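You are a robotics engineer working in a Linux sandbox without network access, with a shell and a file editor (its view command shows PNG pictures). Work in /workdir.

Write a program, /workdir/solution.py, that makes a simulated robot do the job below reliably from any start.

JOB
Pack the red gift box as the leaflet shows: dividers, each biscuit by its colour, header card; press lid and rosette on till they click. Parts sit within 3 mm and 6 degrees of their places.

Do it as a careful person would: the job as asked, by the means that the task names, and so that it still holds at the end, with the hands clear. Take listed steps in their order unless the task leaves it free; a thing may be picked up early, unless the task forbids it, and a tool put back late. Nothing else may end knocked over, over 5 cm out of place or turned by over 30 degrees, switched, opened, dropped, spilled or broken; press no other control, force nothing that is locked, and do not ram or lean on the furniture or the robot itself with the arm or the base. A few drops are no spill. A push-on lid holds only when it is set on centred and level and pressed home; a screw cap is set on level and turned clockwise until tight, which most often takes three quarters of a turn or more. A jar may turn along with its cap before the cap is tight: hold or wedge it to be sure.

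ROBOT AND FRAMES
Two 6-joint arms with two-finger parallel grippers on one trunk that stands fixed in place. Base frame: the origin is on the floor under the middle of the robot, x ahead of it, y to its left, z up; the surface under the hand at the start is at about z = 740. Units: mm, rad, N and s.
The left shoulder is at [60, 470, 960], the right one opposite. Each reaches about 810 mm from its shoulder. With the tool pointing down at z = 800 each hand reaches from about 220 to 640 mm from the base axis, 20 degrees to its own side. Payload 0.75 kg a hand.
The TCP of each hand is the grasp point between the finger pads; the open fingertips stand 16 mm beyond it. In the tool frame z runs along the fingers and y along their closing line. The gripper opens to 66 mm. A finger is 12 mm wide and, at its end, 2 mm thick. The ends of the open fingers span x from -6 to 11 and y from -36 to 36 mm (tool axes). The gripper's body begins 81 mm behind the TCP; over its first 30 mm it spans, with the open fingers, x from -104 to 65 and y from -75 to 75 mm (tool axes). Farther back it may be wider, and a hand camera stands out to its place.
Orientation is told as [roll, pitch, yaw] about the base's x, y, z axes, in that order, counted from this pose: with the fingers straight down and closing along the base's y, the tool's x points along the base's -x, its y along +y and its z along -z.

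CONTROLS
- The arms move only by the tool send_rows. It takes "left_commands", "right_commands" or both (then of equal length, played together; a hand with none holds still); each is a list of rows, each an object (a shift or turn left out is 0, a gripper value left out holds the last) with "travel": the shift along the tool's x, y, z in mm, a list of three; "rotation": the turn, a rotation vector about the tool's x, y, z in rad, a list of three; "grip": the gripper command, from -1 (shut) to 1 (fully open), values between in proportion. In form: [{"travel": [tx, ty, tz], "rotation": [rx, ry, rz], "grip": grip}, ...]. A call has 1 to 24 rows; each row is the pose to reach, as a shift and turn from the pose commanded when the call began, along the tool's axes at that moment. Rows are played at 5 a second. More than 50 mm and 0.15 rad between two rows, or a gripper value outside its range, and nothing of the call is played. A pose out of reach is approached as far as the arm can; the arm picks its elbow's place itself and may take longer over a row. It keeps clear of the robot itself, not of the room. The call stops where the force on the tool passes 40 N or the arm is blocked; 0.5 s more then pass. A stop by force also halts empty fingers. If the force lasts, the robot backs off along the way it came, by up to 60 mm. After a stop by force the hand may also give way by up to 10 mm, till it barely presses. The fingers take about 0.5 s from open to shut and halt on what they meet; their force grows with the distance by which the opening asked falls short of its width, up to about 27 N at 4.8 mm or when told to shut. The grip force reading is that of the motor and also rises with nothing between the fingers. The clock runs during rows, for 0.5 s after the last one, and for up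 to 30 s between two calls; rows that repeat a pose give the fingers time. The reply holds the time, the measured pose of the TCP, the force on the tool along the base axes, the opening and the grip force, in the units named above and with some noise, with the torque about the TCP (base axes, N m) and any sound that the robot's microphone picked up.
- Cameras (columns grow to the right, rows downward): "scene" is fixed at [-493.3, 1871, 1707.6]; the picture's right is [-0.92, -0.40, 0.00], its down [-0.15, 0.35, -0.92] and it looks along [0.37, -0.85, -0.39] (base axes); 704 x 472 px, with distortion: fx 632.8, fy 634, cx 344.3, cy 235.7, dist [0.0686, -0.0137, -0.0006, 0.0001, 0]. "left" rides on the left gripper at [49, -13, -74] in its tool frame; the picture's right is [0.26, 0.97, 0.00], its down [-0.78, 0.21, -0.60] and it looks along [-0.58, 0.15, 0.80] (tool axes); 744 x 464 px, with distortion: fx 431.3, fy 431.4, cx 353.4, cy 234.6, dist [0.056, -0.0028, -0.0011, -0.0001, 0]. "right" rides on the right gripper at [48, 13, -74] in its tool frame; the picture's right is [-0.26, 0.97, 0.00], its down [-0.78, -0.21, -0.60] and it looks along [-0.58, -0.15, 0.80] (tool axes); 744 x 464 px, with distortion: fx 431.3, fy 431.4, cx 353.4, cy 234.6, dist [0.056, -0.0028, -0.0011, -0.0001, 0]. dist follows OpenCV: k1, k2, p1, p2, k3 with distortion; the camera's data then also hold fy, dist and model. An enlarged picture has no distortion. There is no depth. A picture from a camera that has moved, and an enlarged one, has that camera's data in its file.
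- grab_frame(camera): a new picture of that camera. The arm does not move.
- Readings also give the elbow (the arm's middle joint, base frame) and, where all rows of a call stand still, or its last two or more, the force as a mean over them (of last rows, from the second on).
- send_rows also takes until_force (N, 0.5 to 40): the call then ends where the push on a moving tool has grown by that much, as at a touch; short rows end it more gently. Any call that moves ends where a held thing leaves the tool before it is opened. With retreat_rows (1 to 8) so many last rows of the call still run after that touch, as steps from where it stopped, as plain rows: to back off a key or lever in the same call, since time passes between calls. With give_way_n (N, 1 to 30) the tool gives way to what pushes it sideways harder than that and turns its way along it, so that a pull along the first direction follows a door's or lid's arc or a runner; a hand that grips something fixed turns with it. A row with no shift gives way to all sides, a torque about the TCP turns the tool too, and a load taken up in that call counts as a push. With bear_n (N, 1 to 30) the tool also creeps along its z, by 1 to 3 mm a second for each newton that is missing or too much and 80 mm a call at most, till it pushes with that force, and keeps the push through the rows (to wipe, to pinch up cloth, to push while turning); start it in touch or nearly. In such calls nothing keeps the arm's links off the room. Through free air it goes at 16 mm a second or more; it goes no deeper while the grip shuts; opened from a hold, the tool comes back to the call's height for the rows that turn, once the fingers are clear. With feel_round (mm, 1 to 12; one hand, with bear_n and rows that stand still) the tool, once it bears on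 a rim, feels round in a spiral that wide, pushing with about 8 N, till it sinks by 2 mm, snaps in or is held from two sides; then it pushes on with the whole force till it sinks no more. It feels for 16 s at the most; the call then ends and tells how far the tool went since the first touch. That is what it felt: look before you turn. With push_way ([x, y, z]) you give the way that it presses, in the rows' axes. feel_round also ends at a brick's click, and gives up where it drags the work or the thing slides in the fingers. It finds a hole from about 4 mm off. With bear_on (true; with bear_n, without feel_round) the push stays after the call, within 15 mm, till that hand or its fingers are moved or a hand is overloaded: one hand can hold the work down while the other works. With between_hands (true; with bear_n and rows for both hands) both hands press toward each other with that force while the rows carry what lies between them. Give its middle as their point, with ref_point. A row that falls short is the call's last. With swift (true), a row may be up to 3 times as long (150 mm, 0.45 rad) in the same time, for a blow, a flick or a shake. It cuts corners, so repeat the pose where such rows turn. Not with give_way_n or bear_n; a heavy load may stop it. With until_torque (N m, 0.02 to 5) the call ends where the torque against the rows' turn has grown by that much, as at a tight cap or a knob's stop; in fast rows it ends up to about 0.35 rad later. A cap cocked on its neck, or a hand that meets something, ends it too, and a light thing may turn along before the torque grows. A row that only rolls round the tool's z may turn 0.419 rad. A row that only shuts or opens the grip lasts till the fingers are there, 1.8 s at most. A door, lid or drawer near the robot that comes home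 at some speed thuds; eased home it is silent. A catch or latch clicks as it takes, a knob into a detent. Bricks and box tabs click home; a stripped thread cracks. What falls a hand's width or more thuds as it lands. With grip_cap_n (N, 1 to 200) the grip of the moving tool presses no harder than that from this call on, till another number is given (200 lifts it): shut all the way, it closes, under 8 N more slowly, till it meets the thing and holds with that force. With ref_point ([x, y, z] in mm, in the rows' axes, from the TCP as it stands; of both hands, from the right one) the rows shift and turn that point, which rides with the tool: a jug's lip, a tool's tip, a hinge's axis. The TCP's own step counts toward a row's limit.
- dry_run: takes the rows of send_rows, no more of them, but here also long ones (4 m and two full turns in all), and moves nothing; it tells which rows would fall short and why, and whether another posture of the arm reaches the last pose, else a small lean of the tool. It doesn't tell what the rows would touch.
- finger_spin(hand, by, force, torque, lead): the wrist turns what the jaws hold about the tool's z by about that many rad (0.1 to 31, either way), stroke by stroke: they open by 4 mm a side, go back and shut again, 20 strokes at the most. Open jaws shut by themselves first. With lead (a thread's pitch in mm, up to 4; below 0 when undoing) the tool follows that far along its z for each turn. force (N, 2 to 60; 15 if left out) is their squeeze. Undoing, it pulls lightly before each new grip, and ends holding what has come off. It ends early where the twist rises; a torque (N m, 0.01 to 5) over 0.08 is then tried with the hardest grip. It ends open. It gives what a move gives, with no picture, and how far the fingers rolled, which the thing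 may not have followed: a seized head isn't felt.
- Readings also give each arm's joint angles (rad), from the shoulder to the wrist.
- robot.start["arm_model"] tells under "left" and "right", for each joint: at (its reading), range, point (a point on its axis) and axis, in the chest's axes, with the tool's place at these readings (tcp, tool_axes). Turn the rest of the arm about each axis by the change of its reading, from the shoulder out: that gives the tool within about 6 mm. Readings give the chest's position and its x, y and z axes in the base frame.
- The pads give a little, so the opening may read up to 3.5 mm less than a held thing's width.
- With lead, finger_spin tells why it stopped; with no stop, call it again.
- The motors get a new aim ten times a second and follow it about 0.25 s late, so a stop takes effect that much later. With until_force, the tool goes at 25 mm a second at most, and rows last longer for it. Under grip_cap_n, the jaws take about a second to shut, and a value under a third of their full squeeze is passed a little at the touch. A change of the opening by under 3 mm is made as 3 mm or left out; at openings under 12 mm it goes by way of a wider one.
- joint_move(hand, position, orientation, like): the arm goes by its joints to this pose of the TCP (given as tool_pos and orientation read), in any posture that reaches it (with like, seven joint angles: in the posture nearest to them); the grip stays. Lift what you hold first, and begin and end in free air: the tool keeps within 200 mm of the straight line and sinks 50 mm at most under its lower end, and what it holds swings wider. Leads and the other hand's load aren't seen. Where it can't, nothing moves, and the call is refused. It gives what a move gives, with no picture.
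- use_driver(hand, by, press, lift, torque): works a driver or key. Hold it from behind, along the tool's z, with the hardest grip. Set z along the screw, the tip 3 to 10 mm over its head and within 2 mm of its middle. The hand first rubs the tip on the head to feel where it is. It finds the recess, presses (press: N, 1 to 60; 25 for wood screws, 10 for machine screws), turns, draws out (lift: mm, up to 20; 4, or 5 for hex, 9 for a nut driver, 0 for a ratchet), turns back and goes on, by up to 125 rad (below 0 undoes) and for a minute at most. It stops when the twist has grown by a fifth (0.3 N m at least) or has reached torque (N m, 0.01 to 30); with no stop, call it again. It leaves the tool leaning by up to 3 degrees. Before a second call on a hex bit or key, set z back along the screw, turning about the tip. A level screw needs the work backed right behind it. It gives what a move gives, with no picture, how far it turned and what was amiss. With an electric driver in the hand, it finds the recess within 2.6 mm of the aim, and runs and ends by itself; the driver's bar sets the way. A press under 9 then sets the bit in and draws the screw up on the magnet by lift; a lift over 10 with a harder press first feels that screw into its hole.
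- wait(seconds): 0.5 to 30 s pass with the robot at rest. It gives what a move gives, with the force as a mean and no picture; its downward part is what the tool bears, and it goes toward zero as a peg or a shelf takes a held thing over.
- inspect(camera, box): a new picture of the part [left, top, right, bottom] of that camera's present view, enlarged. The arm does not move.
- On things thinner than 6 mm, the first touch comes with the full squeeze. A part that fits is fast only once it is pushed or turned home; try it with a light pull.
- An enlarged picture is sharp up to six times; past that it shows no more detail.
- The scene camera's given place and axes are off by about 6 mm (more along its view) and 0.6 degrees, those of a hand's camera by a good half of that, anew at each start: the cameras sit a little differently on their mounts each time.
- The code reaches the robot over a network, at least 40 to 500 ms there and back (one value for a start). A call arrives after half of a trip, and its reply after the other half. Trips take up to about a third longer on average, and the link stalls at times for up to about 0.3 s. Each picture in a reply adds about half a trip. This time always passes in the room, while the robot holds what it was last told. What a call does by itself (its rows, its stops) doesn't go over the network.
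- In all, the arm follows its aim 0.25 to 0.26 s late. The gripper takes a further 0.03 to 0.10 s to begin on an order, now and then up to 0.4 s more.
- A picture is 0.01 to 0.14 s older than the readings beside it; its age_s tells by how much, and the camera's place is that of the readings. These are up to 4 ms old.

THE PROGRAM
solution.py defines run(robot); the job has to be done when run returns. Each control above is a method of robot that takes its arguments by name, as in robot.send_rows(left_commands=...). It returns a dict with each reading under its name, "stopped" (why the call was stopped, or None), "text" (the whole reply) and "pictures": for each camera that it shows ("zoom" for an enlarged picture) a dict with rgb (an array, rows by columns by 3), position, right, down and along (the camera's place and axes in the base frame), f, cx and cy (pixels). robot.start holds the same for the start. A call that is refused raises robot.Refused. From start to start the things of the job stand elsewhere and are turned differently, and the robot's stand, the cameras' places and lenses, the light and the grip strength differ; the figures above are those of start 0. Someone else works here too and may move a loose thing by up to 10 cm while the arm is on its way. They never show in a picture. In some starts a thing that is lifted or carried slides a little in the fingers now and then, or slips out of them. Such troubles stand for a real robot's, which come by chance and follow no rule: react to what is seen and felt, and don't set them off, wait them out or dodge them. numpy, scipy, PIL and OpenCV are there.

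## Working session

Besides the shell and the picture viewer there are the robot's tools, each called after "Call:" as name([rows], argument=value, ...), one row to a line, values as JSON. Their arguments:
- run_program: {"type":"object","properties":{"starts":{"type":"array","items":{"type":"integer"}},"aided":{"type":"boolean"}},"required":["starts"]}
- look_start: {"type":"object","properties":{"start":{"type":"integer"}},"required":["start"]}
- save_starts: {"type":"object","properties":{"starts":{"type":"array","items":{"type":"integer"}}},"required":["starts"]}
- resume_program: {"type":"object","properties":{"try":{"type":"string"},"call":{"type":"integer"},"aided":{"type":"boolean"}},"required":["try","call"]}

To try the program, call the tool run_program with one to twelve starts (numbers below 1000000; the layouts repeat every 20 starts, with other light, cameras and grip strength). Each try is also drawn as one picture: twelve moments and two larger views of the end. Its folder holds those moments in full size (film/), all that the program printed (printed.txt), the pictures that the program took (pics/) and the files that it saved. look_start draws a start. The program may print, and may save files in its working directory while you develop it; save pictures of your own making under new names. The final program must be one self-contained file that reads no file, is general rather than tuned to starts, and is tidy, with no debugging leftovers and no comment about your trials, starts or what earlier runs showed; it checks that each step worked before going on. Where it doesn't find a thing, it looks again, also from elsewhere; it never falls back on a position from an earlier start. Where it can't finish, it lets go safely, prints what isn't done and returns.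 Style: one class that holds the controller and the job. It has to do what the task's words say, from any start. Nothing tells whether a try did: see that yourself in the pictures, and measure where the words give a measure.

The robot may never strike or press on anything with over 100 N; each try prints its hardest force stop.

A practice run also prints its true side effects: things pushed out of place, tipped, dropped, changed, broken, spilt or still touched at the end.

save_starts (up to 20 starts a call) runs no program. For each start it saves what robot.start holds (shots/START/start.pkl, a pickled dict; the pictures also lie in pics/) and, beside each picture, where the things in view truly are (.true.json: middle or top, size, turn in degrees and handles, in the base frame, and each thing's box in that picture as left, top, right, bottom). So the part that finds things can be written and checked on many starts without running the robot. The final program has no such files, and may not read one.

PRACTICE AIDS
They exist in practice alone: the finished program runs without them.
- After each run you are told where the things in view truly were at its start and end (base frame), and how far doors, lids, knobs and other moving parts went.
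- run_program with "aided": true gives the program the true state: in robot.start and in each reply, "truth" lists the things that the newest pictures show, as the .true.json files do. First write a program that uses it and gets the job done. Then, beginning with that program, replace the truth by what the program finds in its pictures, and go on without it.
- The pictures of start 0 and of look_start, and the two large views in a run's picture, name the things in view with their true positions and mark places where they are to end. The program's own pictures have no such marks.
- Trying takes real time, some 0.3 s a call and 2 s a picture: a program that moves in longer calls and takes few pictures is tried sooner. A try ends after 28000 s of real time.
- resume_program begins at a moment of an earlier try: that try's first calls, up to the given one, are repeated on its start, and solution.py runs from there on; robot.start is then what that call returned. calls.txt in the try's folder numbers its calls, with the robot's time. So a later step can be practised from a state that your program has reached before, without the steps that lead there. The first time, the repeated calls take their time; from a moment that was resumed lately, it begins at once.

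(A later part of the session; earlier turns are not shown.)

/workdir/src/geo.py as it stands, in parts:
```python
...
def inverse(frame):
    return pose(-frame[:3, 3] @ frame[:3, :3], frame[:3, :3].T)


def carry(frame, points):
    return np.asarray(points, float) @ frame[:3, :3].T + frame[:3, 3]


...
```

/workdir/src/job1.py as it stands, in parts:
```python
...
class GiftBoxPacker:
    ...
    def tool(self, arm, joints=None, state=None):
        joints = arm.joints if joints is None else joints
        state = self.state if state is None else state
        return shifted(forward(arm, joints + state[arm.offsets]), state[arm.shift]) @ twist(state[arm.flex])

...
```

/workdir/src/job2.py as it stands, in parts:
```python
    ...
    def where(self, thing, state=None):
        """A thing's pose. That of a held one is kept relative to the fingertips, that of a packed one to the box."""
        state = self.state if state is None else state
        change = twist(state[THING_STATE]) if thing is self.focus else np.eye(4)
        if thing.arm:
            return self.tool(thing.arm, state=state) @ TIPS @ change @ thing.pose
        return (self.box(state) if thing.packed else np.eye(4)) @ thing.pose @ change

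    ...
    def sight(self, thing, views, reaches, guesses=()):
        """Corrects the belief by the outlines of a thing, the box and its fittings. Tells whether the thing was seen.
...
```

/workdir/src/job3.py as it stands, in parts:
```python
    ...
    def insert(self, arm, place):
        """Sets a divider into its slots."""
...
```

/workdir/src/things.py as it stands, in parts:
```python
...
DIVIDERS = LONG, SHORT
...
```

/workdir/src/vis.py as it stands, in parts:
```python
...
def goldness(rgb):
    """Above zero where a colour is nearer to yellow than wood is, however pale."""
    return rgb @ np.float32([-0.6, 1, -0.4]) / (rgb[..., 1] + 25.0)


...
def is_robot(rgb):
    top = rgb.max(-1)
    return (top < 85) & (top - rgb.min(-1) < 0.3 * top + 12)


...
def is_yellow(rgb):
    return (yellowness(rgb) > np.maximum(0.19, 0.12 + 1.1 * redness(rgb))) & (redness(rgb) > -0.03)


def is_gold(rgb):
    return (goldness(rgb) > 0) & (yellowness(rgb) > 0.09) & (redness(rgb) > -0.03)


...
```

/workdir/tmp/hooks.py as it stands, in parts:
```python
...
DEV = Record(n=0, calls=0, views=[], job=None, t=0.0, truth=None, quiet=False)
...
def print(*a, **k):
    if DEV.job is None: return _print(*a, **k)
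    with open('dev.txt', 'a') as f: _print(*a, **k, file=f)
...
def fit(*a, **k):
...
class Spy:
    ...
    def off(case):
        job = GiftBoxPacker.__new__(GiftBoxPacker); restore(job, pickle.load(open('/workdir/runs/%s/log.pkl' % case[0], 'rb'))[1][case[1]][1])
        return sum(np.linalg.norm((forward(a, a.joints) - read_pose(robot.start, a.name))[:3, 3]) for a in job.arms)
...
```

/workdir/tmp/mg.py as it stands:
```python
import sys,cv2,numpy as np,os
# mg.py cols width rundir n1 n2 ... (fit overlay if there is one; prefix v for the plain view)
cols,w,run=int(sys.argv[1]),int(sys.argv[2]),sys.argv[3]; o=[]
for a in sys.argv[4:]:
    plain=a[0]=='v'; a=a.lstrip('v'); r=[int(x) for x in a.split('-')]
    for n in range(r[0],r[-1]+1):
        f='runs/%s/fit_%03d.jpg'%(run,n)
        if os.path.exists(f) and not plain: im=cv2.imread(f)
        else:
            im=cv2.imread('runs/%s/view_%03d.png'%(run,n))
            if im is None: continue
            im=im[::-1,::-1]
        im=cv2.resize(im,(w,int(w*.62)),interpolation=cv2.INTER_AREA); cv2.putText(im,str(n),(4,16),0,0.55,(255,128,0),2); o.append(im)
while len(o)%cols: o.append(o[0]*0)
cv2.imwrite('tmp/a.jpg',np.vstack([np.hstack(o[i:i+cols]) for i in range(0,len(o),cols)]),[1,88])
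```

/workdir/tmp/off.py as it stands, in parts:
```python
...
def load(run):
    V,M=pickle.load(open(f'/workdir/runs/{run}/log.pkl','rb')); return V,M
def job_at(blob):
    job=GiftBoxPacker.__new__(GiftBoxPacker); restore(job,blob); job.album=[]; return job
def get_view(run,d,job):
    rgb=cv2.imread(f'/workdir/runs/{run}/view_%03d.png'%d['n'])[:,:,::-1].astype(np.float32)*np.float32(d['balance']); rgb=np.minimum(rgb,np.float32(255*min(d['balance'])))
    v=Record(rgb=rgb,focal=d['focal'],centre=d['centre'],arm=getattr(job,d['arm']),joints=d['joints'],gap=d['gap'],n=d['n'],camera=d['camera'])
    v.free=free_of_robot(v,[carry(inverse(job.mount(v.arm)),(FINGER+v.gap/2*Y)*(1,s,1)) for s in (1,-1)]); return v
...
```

View /workdir/tmp/a.png

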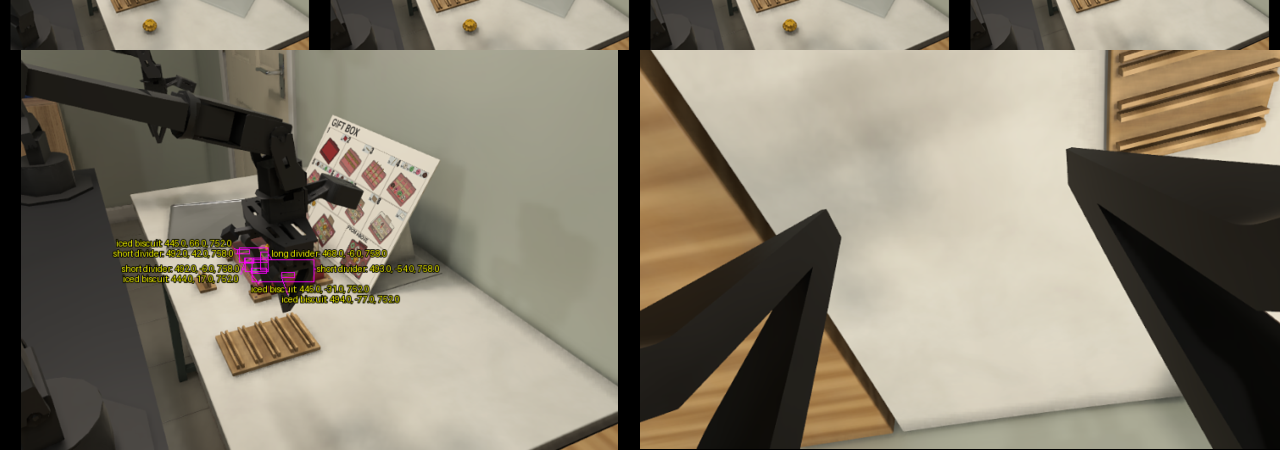

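```bash
cd /workdir; sed -n '/mark step17/,/mark step18/p' runs/054_start68/dev.txt | tail -12 | cut -c1-420; for s in 60 62 69; do echo $s; sed -n '/mark step18/,/LEFT ros/p' runs/054_start$s/dev.txt | tail -n +8| cut -c1-170; done
```

```text
   slide True [0.1 0.2 -0.9 | -0.1 -0.1 0.1] [ 3.  5. -2.] gap 16.7 call 765
   settle 0 True [0.1 0.2 -0.9 | -0.1 -0.1 0.1]
   sight True v233 99/155 rest 190/317 s13 50% in box [0.3 -0.3 48.9 | -0.3 0.1 0.2] in hand [-0.3 0.1 1.0 | -0.2 0.1 -0.5]
   settle 0 True [0.3 -0.2 -0.6 | -0.3 0.1 0.2]
   slide True [0.9 1.0 4.9 | 0.3 -0.3 0.2] [ -8. -12.   0.] gap 17.1 call 769
   sight True v235 122/151 rest 169/316 s6 81% in box [0.9 0.7 38.4 | 0.1 -0.1 -0.2] in hand [-0.2 -0.3 1.0 | 0.1 0.3 -0.4]
   SINKS -4 True height 0.9
   call 773 send_rows stopped: stopped in row 5 (right hand): the force on the tool passed its limit at 40 N (the readings are from after the stop); the commanded pose is now the measured one | right joints allow a turn about the tool's z of: [2.094, -3.84] heard: snap stops so far: 1, the hardest at 40 N stopped in row 5 (right hand): the force on the tool passed its limit at 40 N (the readings are from after the st
   PRESS 2 [ -9. -11.   1.]
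   sight True v237 166/205 rest 268/368 s10 67% in box [0.6 0.5 36.9 | -0.1 0.0 -0.2] 
   LEFT lid True [0.6 0.5 -0.6 | -0.1 0.0 -0.2] 
== mark step18 call 779 t 1781 view 239 cpu 151
60
   slide True [1.7 0.0 0.8 | 0.0 -0.0 0.2] [ 4.  1. -2.] gap 43.0 call 726
   slide True [1.2 0.0 0.5 | 0.1 -0.1 -0.1] [-2. -3. -2.] gap 43.0 call 729
   sight True v218 89/115 rest 197/493 s10 78% in box [1.6 0.8 77.0 | 2.9 -5.3 45.2] in hand [-0.9 0.1 1.4 | -0.6 -5.6 0.1]
   slide True [1.1 0.8 2.0 | -0.1 -0.2 -0.3] [-4. -4. -1.] gap 43.0 call 732
   settle 1 True [0.2 0.5 0.3 | -0.2 0.1 0.1]
   sight True v220 83/112 rest 216/510 s4 75% in box [0.4 0.5 71.4 | 1.1 -1.8 45.1] in hand [-1.3 0.1 1.5 | -0.9 -7.7 0.1]
   settle 4 True [0.3 0.1 0.1 | 0.2 -0.2 -0.1]
   settle 0 True [0.3 0.1 -0.0 | 0.2 -0.2 -0.1]
   slide True [0.0 0.1 2.3 | 0.1 0.2 0.1] [-10. -11.  -2.] gap 42.8 call 741
   sight True v222 81/100 rest 219/495 s20 79% in box [-0.2 0.4 63.7 | 3.5 -8.2 45.1] in hand [-1.0 -0.1 0.8 | -1.0 -16.5 0.1]
   SINKS 8 False height 14.2
   slide True [0.2 0.7 -3.5 | -0.0 0.1 0.0] [11. 12. -1.] gap 42.8 call 744
   sight True v224 97/117 rest 225/520 s9 78% in box [0.2 1.2 85.2 | 4.4 -10.1 45.1] in hand [-0.9 0.1 0.5 | -1.1 -18.5 0.1]
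   slide True [1.8 0.3 0.3 | 0.2 0.1 -0.2] [14. 13.  2.] gap 42.8 call 747
   settle 1 True [0.8 -0.3 0.7 | -0.3 0.1 0.1]
   sight True v226 89/106 rest 187/493 s8 84% in box [0.8 -0.3 71.2 | 0.5 0.3 45.0] in hand [-0.8 0.1 0.8 | -1.9 -18.8 0.2]
   settle 1 True [0.1 0.4 -0.4 | 0.3 0.2 0.1]
   settle 0 True [0.1 0.4 0.0 | 0.3 0.2 0.1]
   slide True [-0.2 0.6 -0.4 | 0.0 0.0 0.2] [2. 4. 2.] gap 42.8 call 753
   sight True v228 75/77 rest 161/423 s8 94% in box [1.0 0.9 60.4 | 1.6 -3.9 45.3] in hand [-0.7 -0.1 0.9 | -1.8 -22.8 0.2]
   SINKS 8 True height 9.1
   slide True [2.1 -0.3 1.9 | 0.4 -0.0 -0.3] [11. 11.  1.] gap 42.8 call 757
   sight True v230 88/101 rest 188/454 s7 87% in box [0.4 0.7 54.2 | 0.9 -1.6 44.8] in hand [-0.5 -0.0 0.5 | -1.9 -24.4 0.1]
   SINKS -1 True height 2.0
   slide True [-0.5 -0.3 -6.7 | -0.2 0.2 -0.0] [11. 12. -1.] gap 55.9 call 761
   sight True v232 94/117 rest 247/580 s6 78% in box [0.3 0.5 53.7 | 1.8 -0.2 45.0] 
   LEFT rosette True [0.3 0.5 0.7 | 1.7 0.5 -0.0] 
62
   slide True [0.5 -0.4 -2.1 | 0.3 0.0 -0.1] [ 4. -8. -2.] gap 42.2 call 652
   slide True [-1.1 0.6 0.3 | 0.1 -0.0 0.1] [-9. 10. -3.] gap 42.2 call 655
   sight True v208 68/87 rest 153/425 s22 79% in box [0.3 0.2 76.3 | -4.0 -8.8 -44.8] in hand [-1.2 0.3 2.5 | 0.2 -9.3 -0.0]
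   slide True [0.4 -0.9 2.4 | -0.2 -0.1 0.2] [-5.  5. -1.] gap 42.2 call 658
   settle 0 True [0.4 -0.9 2.4 | -0.2 -0.1 0.2]
   sight True v210 64/97 rest 155/405 s7 67% in box [-0.1 -0.8 73.6 | -0.9 -1.6 -44.8] in hand [-1.3 0.3 2.6 | 0.4 -10.9 -0.1]
   settle 3 True [-0.2 0.1 -0.6 | -0.3 -0.2 -0.1]
   settle 0 True [-0.2 0.1 -0.0 | -0.3 -0.2 -0.1]
   slide True [1.5 -1.7 -0.4 | -0.3 -0.3 -0.2] [ 4. -5. -1.] gap 42.2 call 665
   sight True v212 58/86 rest 164/356 s4 65% in box [2.3 -2.3 60.4 | -0.1 -0.2 -44.8] in hand [-1.1 0.4 2.9 | 0.5 -10.8 -0.1]
   SINKS 8 False height 7.5
   slide True [0.5 -0.1 -2.5 | 0.2 0.0 0.1] [-4.  4. -4.] gap 42.2 call 668
   sight True v214 61/86 rest 168/418 s5 62% in box [3.1 -3.3 83.3 | -0.7 -3.0 -44.6] in hand [-1.3 0.8 2.4 | 0.1 -13.6 -0.1]
   slide True [0.2 -0.3 -0.2 | -0.0 0.0 -0.1] [-5.  6. -2.] gap 42.2 call 671
   settle 0 True [0.2 -0.3 -0.2 | -0.0 0.0 -0.1]
   sight True v216 70/91 rest 166/422 s6 77% in box [-0.6 -0.2 70.3 | -0.1 2.6 -45.1] in hand [-1.0 0.3 3.3 | 1.2 -11.3 -0.2]
   settle 2 True [-0.2 -0.4 0.7 | 0.2 0.5 -0.1]
   settle 0 True [-0.2 -0.4 -0.0 | 0.2 0.5 -0.1]
   slide True [0.8 -1.3 4.9 | -0.3 -0.4 0.0] [-3.  4.  1.] gap 42.2 call 677
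   sight True v218 57/94 rest 161/395 s5 58% in box [-0.6 0.7 65.9 | -0.5 -1.3 -45.0] in hand [-0.7 0.5 3.5 | 1.2 -12.1 -0.2]
   slide True [0.9 0.7 -1.9 | 0.0 -0.0 -0.1] [ 3. -6. -1.] gap 41.8 call 681
   sight True v220 47/94 rest 149/366 s9 47% in box [1.1 -0.2 56.4 | -1.6 -3.7 -45.2] in hand [-1.3 0.5 3.1 | 1.2 -15.2 -0.2]
   SINKS 8 True height 5.0
   slide True [2.5 -2.5 2.7 | -0.4 -0.4 0.2] [  9. -10.   1.] gap 41.8 call 685
   sight True v222 48/94 rest 138/355 s6 47% in box [1.1 -0.6 54.6 | 0.0 0.2 -44.8] in hand [-1.0 0.3 3.3 | 1.3 -14.5 -0.2]
   SINKS -1 True height 1.7
   slide True [0.7 -0.4 -2.7 | 0.0 -0.0 0.1] [ 14. -17.   2.] gap 55.8 call 689
   sight True v224 59/103 rest 204/487 s3 57% in box [-0.0 0.5 52.9 | -0.8 -1.3 -45.0] 
   LEFT rosette True [-0.0 0.5 -0.1 | -1.2 -0.8 -0.0] 
69
   slide True [2.5 0.3 2.3 | 0.1 -0.4 -0.2] [-1.  0. -0.] gap 42.9 call 787
   slide True [0.4 0.4 4.0 | 0.3 -0.3 0.2] [-4. -4. -1.] gap 42.9 call 790
   sight True v222 64/80 rest 215/426 s15 77% in box [-0.2 1.0 81.3 | 3.4 -8.6 45.0] in hand [-1.3 -0.1 1.3 | 0.1 -8.6 0.0]
   slide True [1.6 2.3 2.7 | 0.4 -0.2 0.2] [ 9. 10.  1.] gap 42.9 call 793
   settle 1 True [0.2 -0.2 1.5 | -0.3 0.4 -0.1]
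   sight True v224 80/88 rest 220/473 s4 84% in box [-0.0 -0.3 72.8 | 0.5 -0.8 44.9] in hand [-0.9 -0.2 0.9 | -0.1 -10.0 0.0]
   settle 0 True [-0.2 -0.4 1.9 | 0.8 -0.5 -0.1]
   settle 0 True [-0.2 -0.4 0.0 | 0.8 -0.5 -0.1]
   slide True [1.4 2.7 0.9 | 0.5 -0.3 0.3] [12. 14. -1.] gap 42.9 call 798
   sight True v226 60/78 rest 227/438 s8 78% in box [2.1 3.1 61.9 | 0.4 -0.7 45.2] in hand [-1.3 -0.2 0.6 | -0.1 -10.2 0.0]
   SINKS 8 False height 9.2
   slide True [0.8 0.9 -4.3 | -0.1 0.0 0.1] [15. 16. -1.] gap 42.9 call 801
   sight True v228 72/95 rest 227/456 s4 70% in box [3.1 4.0 82.6 | -0.7 2.9 45.2] in hand [-1.1 0.1 0.4 | -0.4 -6.7 0.1]
   slide True [0.3 0.4 -3.7 | 0.1 -0.1 0.1] [-2. -3. -4.] gap 42.9 call 804
   settle 2 True [0.4 0.2 0.8 | -0.0 -0.1 -0.1]
   sight True v230 60/83 rest 202/426 s8 74% in box [0.0 -0.0 71.8 | -0.7 0.9 44.8] in hand [-0.7 0.0 0.8 | -0.3 -5.6 0.1]
   settle 7 True [0.2 0.0 0.1 | -0.4 0.3 0.0]
   settle 0 True [0.2 0.0 -0.0 | -0.4 0.3 0.0]
   slide True [-0.6 0.2 0.7 | 0.1 -0.1 -0.1] [ -8. -10.  -2.] gap 42.9 call 817
   sight True v232 77/87 rest 217/425 s7 86% in box [-0.8 0.2 62.2 | 2.1 -5.3 44.9] in hand [-0.7 -0.1 0.7 | -0.2 -11.1 0.1]
   SINKS 8 True height 11.4
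   slide True [1.7 2.1 2.4 | 0.5 -0.3 0.3] [10. 11.  0.] gap 42.9 call 821
   sight True v234 76/87 rest 221/425 s8 84% in box [0.0 1.0 54.4 | 1.2 -2.7 45.1] in hand [-0.5 -0.2 0.6 | -0.2 -13.5 0.1]
   SINKS -1 True height 2.5
   slide True [0.3 1.0 1.5 | 0.3 -0.1 0.1] [ 1.  2. -1.] gap 55.9 call 825
   sight True v236 85/104 rest 261/538 s6 79% in box [-0.3 0.6 54.0 | 2.1 -0.4 45.0] 
   LEFT rosette True [-0.3 0.6 1.0 | 2.0 0.4 0.0] 
```

```bash
cd /workdir; sed -n '/mark step1 /,/mark step2 /p' runs/049_start58/dev.txt | grep -v -E "slide True|settle" | cut -c1-260; sed -n '/mark step16 /,/mark step17 /p' runs/049_start58/dev.txt | grep -E "EXAM|STROKE|Trouble" | cut -c1-120
```

```text
== mark step1 call 133 t 230 view 55 cpu 23
PICK short divider None right cost 5.0 at [ 364.7  -255.12] MEET to [ 0. 48. 18.] offset -60.0 tilt 0.85 call 133 view 55
   sight False v55 20/54 rest 0/0 s0 39% in box [-171.7 -245.6 22.0 | -0.0 -0.0 -179.5] 
Trouble: the short divider is not where it was
box [538.56 -10.74] leaflet [148.29  23.98] 0
long (563 -11 -0) long (515 -11 -0) short(426 -256 -1) short(394 -255 0) short(363 -255 0) roset(424 -420 0) lid(667 -375 -22) card(372 -7 0) pink(541 414 0) brown(571 216 0) brown(559 284 0) brown(482 339 0) green(472 404 0) green(427 261 0) green(551 348 0) 
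PICK short divider None right cost 5.1 at [ 394.45 -254.87] MEET to [ 0. 48. 18.] offset -60.0 tilt 0.85 call 145 view 59
   sight False v59 22/54 rest 0/0 s0 43% in box [-142.1 -245.3 22.0 | -0.0 -0.0 -179.5] 
Trouble: the short divider is not where it was
box [538.59 -10.67] leaflet [148.25  23.89] 0
long (563 -11 -0) long (515 -10 -0) short(427 -255 0) short(395 -254 -1) short(363 -254 0) roset(424 -421 0) lid(667 -375 -22) card(372 -7 0) pink(541 414 0) brown(571 216 0) brown(559 284 0) brown(482 339 0) green(472 404 0) green(427 261 0) green(551 348 0) 
PICK short divider None right cost 6.1 at [ 427.2  -255.37] MEET to [ 0. 48. 18.] offset -60.0 tilt 0.85 call 155 view 63
   sight True v63 35/54 rest 204/240 s6 67% in box [-110.7 -245.4 22.0 | 0.0 -0.0 0.1] 
   sight True v64 43/75 rest 219/360 s10 52% in box [-94.6 -29.3 109.2 | -0.6 0.1 22.8] in hand [-0.0 0.2 0.8 | -0.0 0.1 0.0]
TAKE left cost 3.3 offset -40.0 tilt 0.45 call 170 view 66
   sight True v66 29/45 rest 89/174 s1 67% in box [-95.0 -30.2 109.2 | 0.3 -0.2 -157.0] in hand [-4.2 0.0 29.3 | 109.1 -0.0 143.2]
   sight True v67 90/111 rest 177/299 s11 81% in box [-0.2 47.7 64.2 | -0.6 0.4 -89.4] in hand [-0.6 0.1 -0.2 | -0.0 0.1 -0.1]
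   sight True v69 97/109 rest 169/273 s12 89% in box [0.5 47.9 54.7 | -0.2 -0.3 -90.0] in hand [-0.8 0.2 0.6 | 0.0 0.3 -0.1]
   sight True v71 96/97 rest 133/177 s8 100% in box [-0.4 50.0 37.8 | -0.5 0.3 -89.9] in hand [-0.5 0.3 -0.1 | 0.1 0.4 -0.2]
   SINKS 23 True height 20.4
   sight True v73 85/98 rest 136/167 s5 69% in box [-0.3 48.3 25.4 | -0.3 0.2 -89.7] in hand [-0.6 0.4 0.1 | 0.0 0.5 -0.2]
   SINKS 9 True height 7.9
   sight True v75 25/35 rest 133/166 s11 75% in box [0.6 48.8 16.9 | 1.1 -0.6 -90.5] in hand [-0.5 0.6 1.3 | 0.2 -0.6 -0.1]
   SINKS 0 True height 0.2
   sight True v77 65/65 rest 247/270 s10 102% in box [0.0 48.4 18.2 | -0.6 -0.7 -90.6] 
   LEFT short divider True [0.0 0.4 0.2 | -0.8 -0.1 -0.6] TRUE [-0.0 0.3 0.0] 0.3
== mark step2 call 205 t 374 view 79 cpu 36
   EXAM brown True [0.8 -0.5 0.0 | -0.0 -0.0 -45.0] TRUE [0.3 0.6 0.0] 0.6
   EXAM pink True [0.5 -3.7 0.0 | 0.0 -0.0 -45.0] TRUE [0.8 -2.4 0.0] 2.6
   EXAM pink True [1.1 -3.7 0.0 | -0.0 0.0 -45.0] TRUE [0.4 -2.0 0.0] 2.0
   EXAM green True [0.6 -0.2 0.0 | -0.0 0.0 -45.0] TRUE [0.8 1.0 0.0] 1.3
   EXAM green True [-0.5 -1.7 0.0 | -0.0 0.0 -45.0] TRUE [-0.7 0.4 0.0] 0.8
   EXAM white True [-1.1 -1.4 -0.0 | -0.0 0.0 -45.0] TRUE [-1.2 -0.6 0.0] 1.3
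   STROKE pink [-0.42  3.74 -0.  ] 15
   STROKE pink [-1.09  3.66 -0.  ] 12
   EXAM pink True [1.1 -1.3 -0.0 | 0.0 -0.0 -0.0] TRUE [0.8 -1.7 0.0] 1.8
   EXAM pink True [-0.8 1.1 0.0 | 0.0 0.0 0.0] TRUE [-0.7 0.8 0.0] 1.1
   EXAM green True [-0.4 -0.5 -0.0 | -0.0 -0.0 -45.0] TRUE [0.2 -0.6 0.0] 0.7
   EXAM white True [-0.8 -0.2 -0.0 | 0.0 -0.0 -45.0] TRUE [-0.3 -0.6 0.0] 0.7
   EXAM white True [-0.1 -0.3 0.0 | -0.0 -0.0 -45.0] TRUE [0.2 -0.2 0.0] 0.3
   EXAM brown True [-0.5 0.4 0.0 | -0.0 0.0 -45.0] TRUE [-0.3 0.8 0.0] 0.9
   EXAM brown True [-2.0 -0.4 -0.0 | 0.0 0.0 -45.0] TRUE [-1.8 0.2 0.0] 1.8
   EXAM pink True [0.4 0.2 0.0 | -0.0 0.0 45.0] TRUE [-48.3 0.8 0.0] 48.4
Trouble: no finger gets at the biscuit
   EXAM brown True [-2.0 -0.3 -0.0 | -0.0 0.0 -0.0] TRUE [-1.8 0.2 0.0] 1.8
Trouble: no finger gets at the biscuit
   EXAM brown True [-2.1 -0.5 -0.0 | 0.0 0.0 -0.0] TRUE [-1.8 0.2 0.0] 1.8
Trouble: no finger gets at the biscuit
   EXAM brown True [-2.1 -0.3 -0.0 | 0.0 0.0 -0.0] TRUE [-1.8 0.2 0.0] 1.8
Trouble: no finger gets at the biscuit
   EXAM brown True [-1.7 -0.2 -0.0 | -0.0 0.0 -0.0] TRUE [-1.8 0.2 0.0] 1.8
```

```bash
cd /workdir; python tmp/mg.py 2 1000 049_start58 55 63
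```

```text
(no output)
```

View /workdir/tmp/a.jpg

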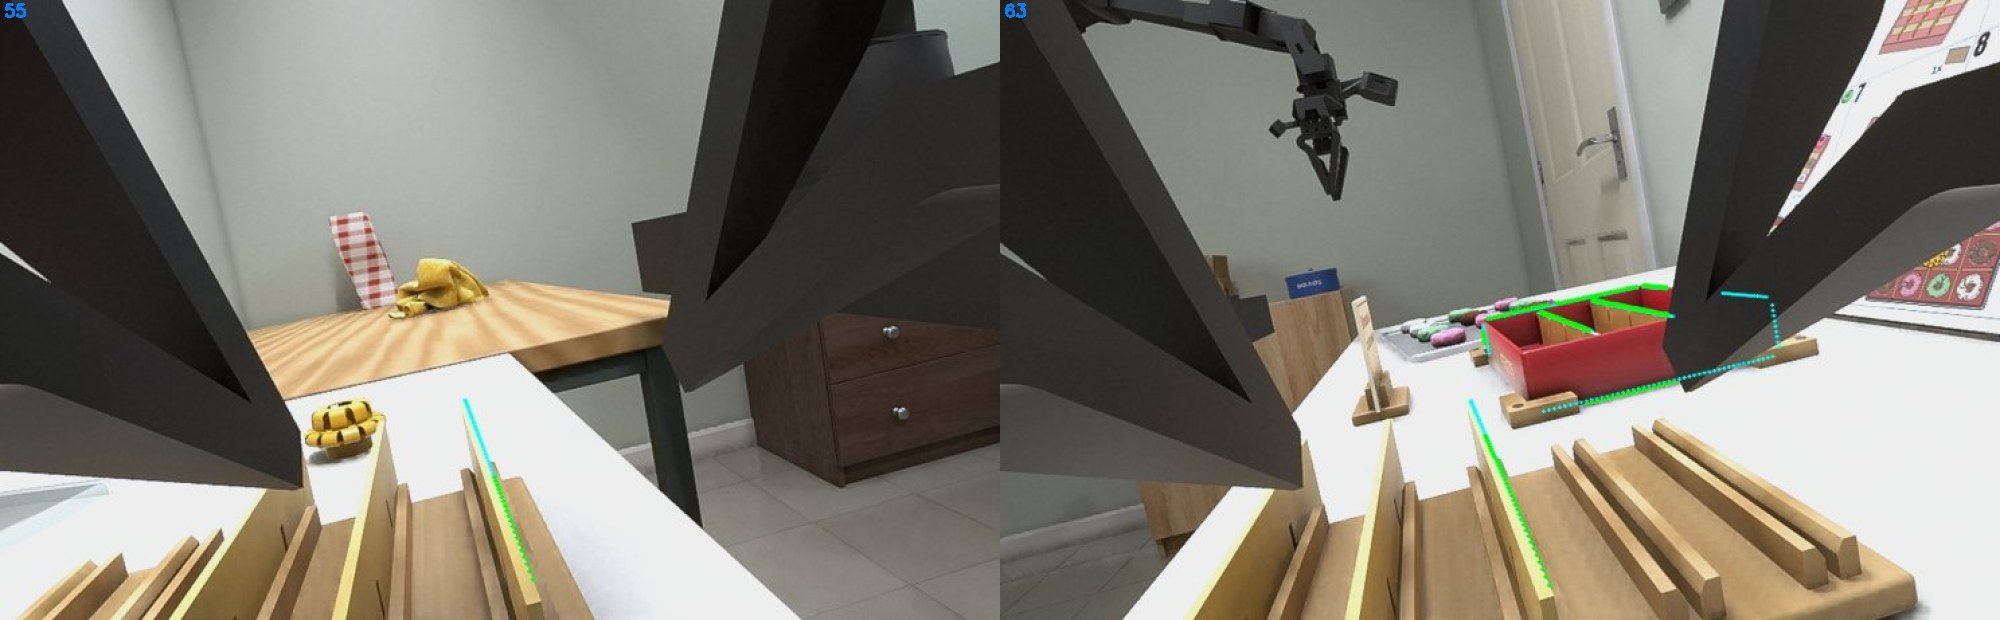

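```bash
cd /workdir; sed -n 1,256p src/vis.py
```

```text
# ---------------------------------------------------------------- pictures

def make_view(picture, balance=(1.0, 1.0, 1.0), fingers=()):
    """A picture without distortion, with its camera's data. Each finger is a set of points in the camera's frame."""
    rgb = np.minimum(np.asarray(picture["rgb"], np.float32) * np.float32(balance), np.float32(255 * min(balance)))
    focal, centre = float(picture["f"]), np.array([picture["cx"], picture["cy"]], float)
    if "dist" in picture:
        given = np.array([[focal, 0, centre[0]], [0, picture["fy"], centre[1]], [0, 0, 1]])
        wanted = np.array([[focal, 0, centre[0]], [0, focal, centre[1]], [0, 0, 1]])
        rgb = cv2.undistort(rgb, given, np.asarray(picture["dist"], float), None, wanted)
    axes = Rotation.from_matrix(np.column_stack([picture[k] for k in ("right", "down", "along")]))
    view = Record(rgb=rgb, focal=focal, centre=centre, read=pose(picture["position"], axes.as_matrix()))
    view.free = free_of_robot(view, fingers)
    return view


def free_of_robot(view, fingers):
    """One where the picture shows neither its margin, nor a finger, nor a large dark patch that reaches in; else zero."""
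    hidden = np.zeros(view.rgb.shape[:2], np.uint8)
    for points in fingers:
        cv2.fillConvexPoly(hidden, cv2.convexHull(project(view, points).astype(np.int32)), 1)
    hidden = grow(hidden, 9)
    _, labels, stats, _ = cv2.connectedComponentsWithStats((is_robot(view.rgb) & ~hidden).astype(np.uint8))
    reaching = np.setdiff1d(np.r_[labels[[0, -1]].ravel(), labels[:, [0, -1]].ravel()], 0)
    patches = np.isin(labels, reaching[stats[reaching, cv2.CC_STAT_AREA] > 1000])
    return np.pad(~(hidden | grow(patches, 5))[2:-2, 2:-2], 2).astype(np.float32)


def grow(mask, size):
    return cv2.dilate(mask.astype(np.uint8), np.ones((size, size), np.uint8)) > 0


def dimming(rgb):
    """Gains that make the fingers, the darkest sixth of a hand camera's picture, dark where it is overexposed."""
    return np.full(3, min(1.0, 38 / np.percentile(rgb.mean(-1), 15)))


def white_balance(rgb):
    """Gains that make the table, the commonest light and pale surface, grey."""
    top = rgb.max(-1)
    pale = rgb[(top > 110) & (top < 0.96 * top.max()) & (rgb.min(-1) > 0.65 * top)]
    return np.median(pale.mean(1, keepdims=True) / pale, 0) if len(pale) > 2000 else np.ones(3)


def project(view, points):
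    """Pixels of points that are given in the camera's frame."""
    return view.centre + view.focal * points[..., :2] / np.maximum(points[..., 2:], 1.0)


def sample(image, pixels):
    pixels = np.asarray(pixels, np.float32)
    if not pixels.size:
        return np.zeros(pixels.shape[:2] + image.shape[2:], np.float32)
    return cv2.remap(image, pixels[..., 0], pixels[..., 1], cv2.INTER_LINEAR, borderMode=cv2.BORDER_CONSTANT)


def redness(rgb):
    return (rgb[..., 0] - np.maximum(rgb[..., 1], rgb[..., 2])) / (rgb[..., 0] + 25.0)


def yellowness(rgb):
    return (rgb[..., 1] - rgb[..., 2]) / (rgb[..., 1] + 25.0)


def goldness(rgb):
    """Above zero where a colour is nearer to yellow than wood is, however pale."""
    return rgb @ np.float32([-0.6, 1, -0.4]) / (rgb[..., 1] + 25.0)


def paleness(rgb):
    return rgb.min(-1) / (rgb.max(-1) + 1.0)


def is_robot(rgb):
    top = rgb.max(-1)
    return (top < 85) & (top - rgb.min(-1) < 0.3 * top + 12)


def is_red(rgb):
    return (redness(rgb) > 0.36) & (yellowness(rgb) < 0.15)


def is_yellow(rgb):
    return (yellowness(rgb) > np.maximum(0.19, 0.12 + 1.1 * redness(rgb))) & (redness(rgb) > -0.03)


def is_gold(rgb):
    return (goldness(rgb) > 0) & (yellowness(rgb) > 0.09) & (redness(rgb) > -0.03)


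def is_wood(rgb):
    return (redness(rgb) > 0.1) & (redness(rgb) < 0.26) & (yellowness(rgb) > 0.16) & (yellowness(rgb) < 0.45)


def is_cream(rgb):
    return (yellowness(rgb) > 0.04) & (paleness(rgb) > 0.62)


def is_pink(rgb):
    return (yellowness(rgb) < -0.11) & (rgb[..., 0] > 1.12 * rgb[..., 1] + 5) & (redness(rgb) < 0.33)


def is_green(rgb):
    return rgb[..., 1] > 1.1 * np.maximum(rgb[..., 0], rgb[..., 2]) + 4


def is_brown(rgb):
    return (redness(rgb) > 0.19) & (redness(rgb) < 0.42) & (yellowness(rgb) > 0.04) & (yellowness(rgb) < 0.26)


def is_white(rgb):
    return (paleness(rgb) > 0.84) & (rgb.max(-1) > 85)


def red_edge(inside, outside):
    return (redness(inside) > 0.25) & (yellowness(inside) < 0.15) & (redness(inside) > redness(outside) + 0.2) \
        & (outside[..., 1] > inside[..., 1] + 15) & ~is_robot(outside) & ~is_yellow(outside)


def yellow_edge(inside, outside):
    """Near the box, yellow takes on some of its red."""
    return (yellowness(inside) > np.maximum(0.19, yellowness(outside) + 0.09)) & ~is_robot(outside)


def gold_edge(inside, outside):
    return is_yellow(inside) & (goldness(inside) > goldness(outside) + 0.04) & ~is_robot(outside)


def ink_edge(inside, outside):
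    return (redness(inside) > redness(outside) + 0.06) & (redness(outside) < 0.42) & (yellowness(outside) > 0.02) \
        & (inside[..., 1] < outside[..., 1])


def clear_edge(inside, outside):
    return (inside.sum(-1) < outside.sum(-1)) & ~is_robot(inside)


def icing_edge(test):
    return lambda inside, outside: test(inside) & ~is_robot(outside) & ~test(outside)


def white_edge(inside, outside):
    """In the box, white takes on some of its colours."""
    tinted = (paleness(inside) > 0.6) & (paleness(inside) > paleness(outside) + 0.2)
    return (is_white(inside) | tinted) & ~is_robot(inside) & ~is_robot(outside)


def dark_edge(inside, outside):
    return is_robot(inside) & (outside.sum(-1) > 1.5 * inside.sum(-1) + 40)


# ---------------------------------------------------------------- outlines

def line(start, end, outward, test, bevel=0.0, spacing=3.0):
    """Points on a straight edge, with its direction, its outer side and the test of its colours."""
    start, end = np.asarray(start, float), np.asarray(end, float)
    count = max(2, int(np.linalg.norm(end - start) / spacing))
    points = start + np.outer((np.arange(count) + 0.5) / count, end - start)
    return Record(points=points, along=np.tile(unit(end - start), (count, 1)),
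                  outward=np.tile(np.asarray(outward, float), (count, 1)), test=test, bevel=bevel, rough=0.0)


def circle(count):
    angles = np.linspace(0, 2 * np.pi, count, endpoint=False)
    return np.column_stack([np.cos(angles), np.sin(angles), np.zeros(count)])


def turned(eye, rings, test, rough=0.0):
    """Silhouette of a body that is round about z, give or take rough mm. Each ring has a radius, a height and a rounding."""
    edges, rings = [], np.array(rings, float)
    for outward in np.split(circle(72), 8):
        wide, deep = rings[:, :1] - outward @ eye, eye[2] - rings[:, 1:2]
        radius, height, bevel = rings[np.argmax(np.arctan2(wide, deep) + rings[:, 2:] / np.hypot(wide, deep), 0)].T
        edges.append(Record(points=radius[:, None] * outward + np.outer(height, Z), along=np.cross(Z, outward),
                            outward=outward, test=test, bevel=bevel.mean(), rough=rough))
    return edges


def thin(edge, keep):
    edge.points, edge.along, edge.outward = edge.points[keep], edge.along[keep], edge.outward[keep]


def prism(eye, corners, axis, low, high, test, bevel=0.0, spacing=3.0, trim=0.0, ends=(True, True)):
    """Silhouette of a polygon, counter-clockwise about the axis, that is drawn out along that axis."""
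    corners = np.asarray(corners, float)
    following = np.roll(corners, -1, 0)
    normals = unit(np.cross(following - corners, axis))
    facing = np.sum(normals * (eye - corners), 1) > 0
    edges = []
    for i, (start, end, normal) in enumerate(zip(corners, following, normals)):
        cut = unit(end - start) * trim
        for level, sign, wanted in ((low, -1, ends[0]), (high, 1, ends[1])):
            if wanted and (sign * (eye @ axis - level) > 0) != facing[i]:
                edges.append(line(start + cut + level * axis, end - cut + level * axis,
                                  normal + sign * axis, test, bevel, spacing))
        if facing[i] != facing[i - 1] and high - low > 10:
            edges.append(line(start + (low + trim) * axis, start + (high - trim) * axis,
                              normal + normals[i - 1], test, bevel, spacing))
    return edges


def rectangle(half_x, half_y, middle_x=0.0):
    return [(middle_x + sx * half_x, sy * half_y, 0) for sx, sy in ((1, -1), (1, 1), (-1, 1), (-1, -1))]


# ---------------------------------------------------------------- fitting outlines to pictures

def find_edges(view, edges, placed, reach):
    """Looks across each expected edge point, up to reach mm, for a step between the right colours."""
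    points, along, outward = (np.vstack([getattr(e, key) for e in edges]) for key in ("points", "along", "outward"))
    group = np.concatenate([np.full(len(e.points), i) for i, e in enumerate(edges)])
    bevel, rough = np.array([(e.bevel, e.rough) for e in edges])[group].T
    seen = carry(placed, points)
    scale = view.focal / max(np.median(np.r_[seen[:, 2], placed[2, 3]]), 60.0)
    width = float(np.clip(scale * max(reach, 2.5 * rough.max(initial=0)), 2.0, 70.0))
    pixels = project(view, seen)
    tangent = unit(project(view, carry(placed, points + 0.1 * along)) - pixels)
    normal = tangent[:, ::-1] * (1, -1)
    normal *= np.sign(np.sum(normal * (project(view, carry(placed, points + 0.1 * outward)) - pixels), 1))[:, None]
    pixels = pixels + normal * (bevel * view.focal / np.maximum(seen[:, 2], 1.0))[:, None]
    size = np.array(view.rgb.shape[1::-1])
    shown = (seen[:, 2] > 25) & np.all((pixels > 4) & (pixels < size - 5), 1)
    margin = 5
    steps = np.arange(-2 * int(np.ceil(width)) - margin, 2 * int(np.ceil(width)) + margin + 1) * 0.5
    across = np.clip(pixels, -100, 2000)[:, None] + steps[None, :, None] * normal[:, None]
    profile = sum(sample(view.rgb, across + k * tangent[:, None]) for k in (-1.5, -0.5, 0.5, 1.5)) / 4
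    slope = np.linalg.norm(profile[:, 4:] + profile[:, 3:-1] - profile[:, 1:-3] - profile[:, :-4], axis=2) / 2
    before, here, after = (slope[:, margin - 2 + k:slope.shape[1] - margin + 2 + k] for k in (-1, 0, 1))
    inside, outside = profile[:, :-2 * margin], profile[:, 2 * margin:]
    near_inside = profile[:, 2:-2 * margin + 2]
    good = (here >= before) & (here > after) & (here > 5) & shown[:, None]
    good &= np.all((across > 1) & (across < size - 2), 2)[:, 2 * margin:]
    for test in {e.test for e in edges}:
        rows = np.isin(group, [i for i, e in enumerate(edges) if e.test is test])
        good[rows] &= test(inside[rows], outside[rows]) | test(near_inside[rows], outside[rows])
    offsets = steps[margin:-margin]
    score = np.where(good, here / (1 + (offsets / width) ** 2), 0)
    best = score.argmax(1)
    rows = np.flatnonzero(score.max(1) > 0)
    a, b, c = (s[rows, best[rows]] for s in (before, here, after))
    offset = offsets[best[rows]] + 0.25 * (a - c) / np.minimum(a - 2 * b + c, -1e-6)
    facing = np.column_stack([np.ones(len(points)), np.minimum(outward ** 2, 1)])
    return Record(points=points[rows], normal=normal[rows], bevel=bevel[rows], group=group[rows], width=width,
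                  pixels=pixels[rows] + offset[:, None] * normal[rows], rough=scale * rough[rows],
                  facing=facing[rows], expected=(shown & ~is_robot(outside[:, len(offsets) // 2])) @ facing)


def misses(view, match, placed):
    """By how many pixels the edges that were found lie outside the outline, and how that changes with its pose."""
    seen = carry(placed, match.points)
    error = np.sum((match.pixels - project(view, seen)) * match.normal, 1) - match.bevel * view.focal / seen[:, 2]
    depth = np.sum(match.normal * seen[:, :2], 1) + match.bevel
    slope = np.column_stack([-match.normal, depth / seen[:, 2]]) * view.focal / seen[:, 2:]
    return error, np.hstack([slope, np.cross(seen, slope)])
```

```bash
cd /workdir; python - <<'E'
import cv2,numpy as np
im=cv2.imread('runs/049_start58/view_055.png')[::-1,::-1]
h,w=im.shape[:2]; print(w,h)
c=im[290:400,320:400]
cv2.imwrite('tmp/a.png',cv2.resize(c,None,fx=6,fy=6,interpolation=cv2.INTER_NEAREST))
for y in (310,325,340): print(y,[tuple(int(v) for v in im[y,x,::-1]) for x in range(int(347+(y-300)*0.42)-5,int(347+(y-300)*0.42)+7)])
E
```

```text
744 462
310 [(255, 245, 189), (255, 245, 188), (255, 245, 190), (252, 245, 199), (255, 245, 213), (255, 245, 213), (255, 245, 213), (255, 245, 213), (253, 245, 213), (254, 245, 213), (255, 245, 213), (253, 245, 213)]
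325 [(255, 245, 186), (255, 245, 185), (252, 245, 187), (251, 245, 201), (255, 245, 213), (255, 245, 213), (255, 245, 213), (255, 245, 213), (255, 245, 213), (255, 245, 213), (255, 245, 213), (254, 245, 213)]
340 [(255, 245, 183), (255, 245, 185), (255, 245, 191), (255, 245, 210), (255, 245, 213), (255, 245, 213), (255, 245, 213), (255, 245, 213), (253, 245, 213), (253, 245, 213), (255, 245, 213), (255, 245, 213)]
```

View /workdir/tmp/a.png

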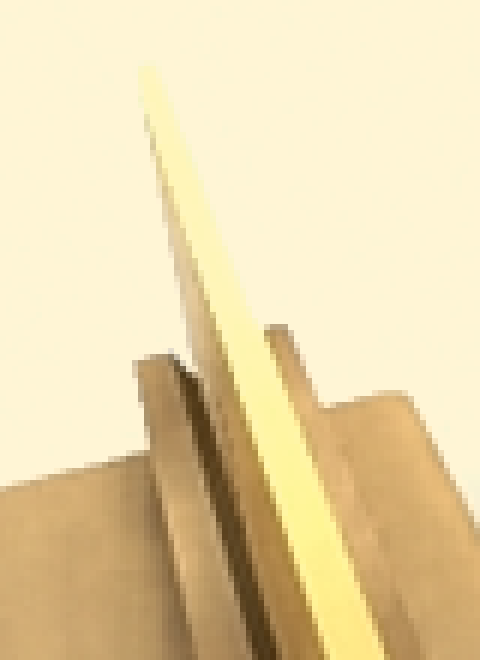

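```bash
cd /workdir; cat > tmp/t.py <<'E'
import sys; sys.path.insert(0,'/workdir/tmp')
import off
from off import *
def new_edge(inside, outside):
    return (is_yellow(inside) | is_gold(inside)) & (goldness(inside) > goldness(outside) + 0.03) & ~is_robot(outside)
old=off.gold_edge
R=[]
for d in sorted(glob.glob('/workdir/runs/04[3789]_*')+glob.glob('/workdir/runs/054_*')):
    run=d.split('/')[-1]; V,M=load(run); out=[]
    for dv in V:
        if dv['n']>110: break
        job=job_at(dv['state']); t=job.focus
        if dv['who'] not in('close_on','<listcomp>') or t is None or t.kind not in DIVIDERS or t.arm or t.lodged or t.packed or dv['gap']<60: continue
        res=[]
        for test in (old,new_edge):
            off.gold_edge=test
            job=job_at(dv['state']); v=get_view(run,dv,job); t=job.focus
            ok=job.sight(t,[v],(12,7,3,1.5,1)); res.append((ok,DEV.fit.split()[1],carry(inverse(job.tool(v.arm)),job.where(t)[:3,3]),eval(DEV.fit.split()[1])))
        out.append('%s>%s(%.1f)'%(res[0][1],res[1][1].split('/')[0],abs(res[0][2]-res[1][2])[1])); R.append((res[0][3],res[1][3]))
    print(run[-7:],' '.join(out))
R=np.array(R); print(np.sort(R[:,0])[:12],np.sort(R[:,1])[:12])
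E
python tmp/t.py
```

```text
start38 72/74>72(0.0) 65/69>67(0.0) 52/54>54(0.0) 50/52>51(0.0)
start42 69/69>69(0.0) 70/70>70(0.0) 46/54>47(0.0) 52/52>52(0.0) 52/52>52(0.0) 54/54>54(0.0)
start45 47/52>51(0.0) 37/41>40(0.0) 32/34>33(0.0) 37/37>37(0.0) 32/33>33(0.0) 31/33>33(0.0) 32/34>34(0.0) 31/32>32(0.0) 33/34>34(0.0) 48/49>49(0.0)
start47 67/71>69(0.0) 54/57>54(0.0) 53/54>53(0.0) 53/53>53(0.0) 52/53>52(0.0)
start49 56/58>56(0.0) 56/57>56(0.0) 37/37>37(0.0) 36/36>36(0.0) 38/38>38(0.0)
start52 49/54>50(0.0) 53/58>57(0.0) 37/38>38(0.0) 33/34>34(0.0) 39/39>39(0.0)
start54 19/22>22(0.0) 51/58>54(0.0) 44/44>44(0.0) 42/43>43(0.0) 31/33>33(0.0)
start66 63/64>63(0.0) 39/41>41(0.0) 31/31>31(0.0) 46/48>48(0.0) 48/50>49(0.0)
art1000 53/58>54(0.0) 56/58>58(0.0) 54/54>54(0.0) 38/38>38(0.0) 38/38>38(0.0)
art1008 66/70>69(0.0) 53/58>53(0.0) 52/54>53(0.0) 52/53>53(0.0) 38/38>38(0.0)
art1021 53/57>54(0.0) 52/56>52(0.0) 37/37>37(0.0) 37/37>37(0.0) 35/36>36(0.0)
art1022 46/47>46(0.0) 34/35>35(0.0) 51/54>54(0.0) 22/24>24(0.0) 26/33>30(0.0)
art1046 59/60>60(0.0) 49/51>50(0.0) 35/34>43(0.1) 48/48>48(0.0) 50/50>50(0.0)
art1057 
art1057 41/59>55(0.0) 38/40>38(0.0) 38/38>38(0.0) 39/39>39(0.0)
start22 
start43 47/50>49(0.0) 39/41>40(0.0) 32/32>32(0.0) 36/36>36(0.0) 37/37>37(0.0)
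start44 44/45>45(0.0) 53/56>53(0.0) 51/51>51(0.0) 34/34>34(0.0) 31/31>31(0.0)
start48 66/70>68(0.0) 54/56>54(0.0) 52/54>53(0.0) 51/54>53(0.0) 53/53>53(0.0)
start50 39/49>44(0.0) 29/39>38(0.0) 33/38>38(0.0) 36/38>38(0.0) 30/36>37(0.0)
start51 52/55>54(0.0) 53/57>56(0.0) 44/44>44(0.0) 36/37>37(0.0) 36/37>37(0.0)
start53 66/70>70(0.0) 60/70>63(0.0) 37/53>41(0.0) 52/52>52(0.0) 47/51>50(0.0)
start55 65/68>67(0.0) 56/56>56(0.0) 50/54>51(0.0) 51/52>53(0.0) 53/54>54(0.0)
start56 53/57>54(0.0) 53/58>54(0.0) 49/50>50(0.0) 37/38>38(0.0) 37/38>38(0.0)
start58 32/69>68(0.1) 40/70>65(0.0) 20/54>50(0.8) 22/54>52(1.2) 35/54>54(0.0) 50/50>50(0.0) 50/54>54(0.0)
start59 59/62>61(0.0) 52/56>52(0.0) 50/54>51(0.0) 53/53>53(0.0) 37/37>37(0.0)
start60 54/58>55(0.0) 57/59>58(0.0) 51/51>51(0.0) 40/40>40(0.0) 38/39>39(0.0)
start61 48/51>50(0.0) 49/55>53(0.0) 35/35>35(0.0) 37/37>37(0.0) 30/31>32(0.0)
start62 58/59>58(0.0) 58/58>58(0.0) 41/42>41(0.0) 50/51>51(0.0) 29/29>29(0.0)
start63 43/45>45(0.0) 52/57>53(0.0) 31/34>34(0.0) 36/37>37(0.0) 33/37>36(0.0)
start64 55/58>56(0.0) 56/60>59(0.0) 53/53>53(0.0) 40/40>40(0.0) 37/39>39(0.0)
start65 41/48>42(0.0) 34/30>30(0.1) 31/31>31(0.0) 31/37>31(0.0) 37/37>37(0.0)
start67 65/67>65(0.0) 54/55>54(0.0) 52/54>52(0.0) 51/51>51(0.0) 53/53>53(0.0)
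start68 67/70>69(0.0) 54/56>55(0.0) 51/54>52(0.0) 53/53>53(0.0) 52/53>53(0.0)
start69 54/55>54(0.0) 53/56>54(0.0) 42/42>41(0.0) 38/38>38(0.0) 38/38>38(0.0)
start70 39/42>42(0.0) 25/29>28(0.0) 27/28>28(0.0) 37/38>38(0.0) 30/33>33(0.0)
start71 52/54>53(0.0) 56/59>56(0.0) 53/53>53(0.0) 38/38>38(0.0) 39/39>39(0.0)
start72 30/34>34(0.0) 47/52>50(0.0) 15/18>16(0.0) 26/26>27(0.0) 30/29>30(0.0)
[0.37 0.41 0.46 0.57 0.65 0.69 0.7  0.74 0.79 0.8  0.83 0.83] [0.77 0.84 0.87 0.89 0.89 0.9  0.9  0.91 0.91 0.93 0.93 0.93]
```

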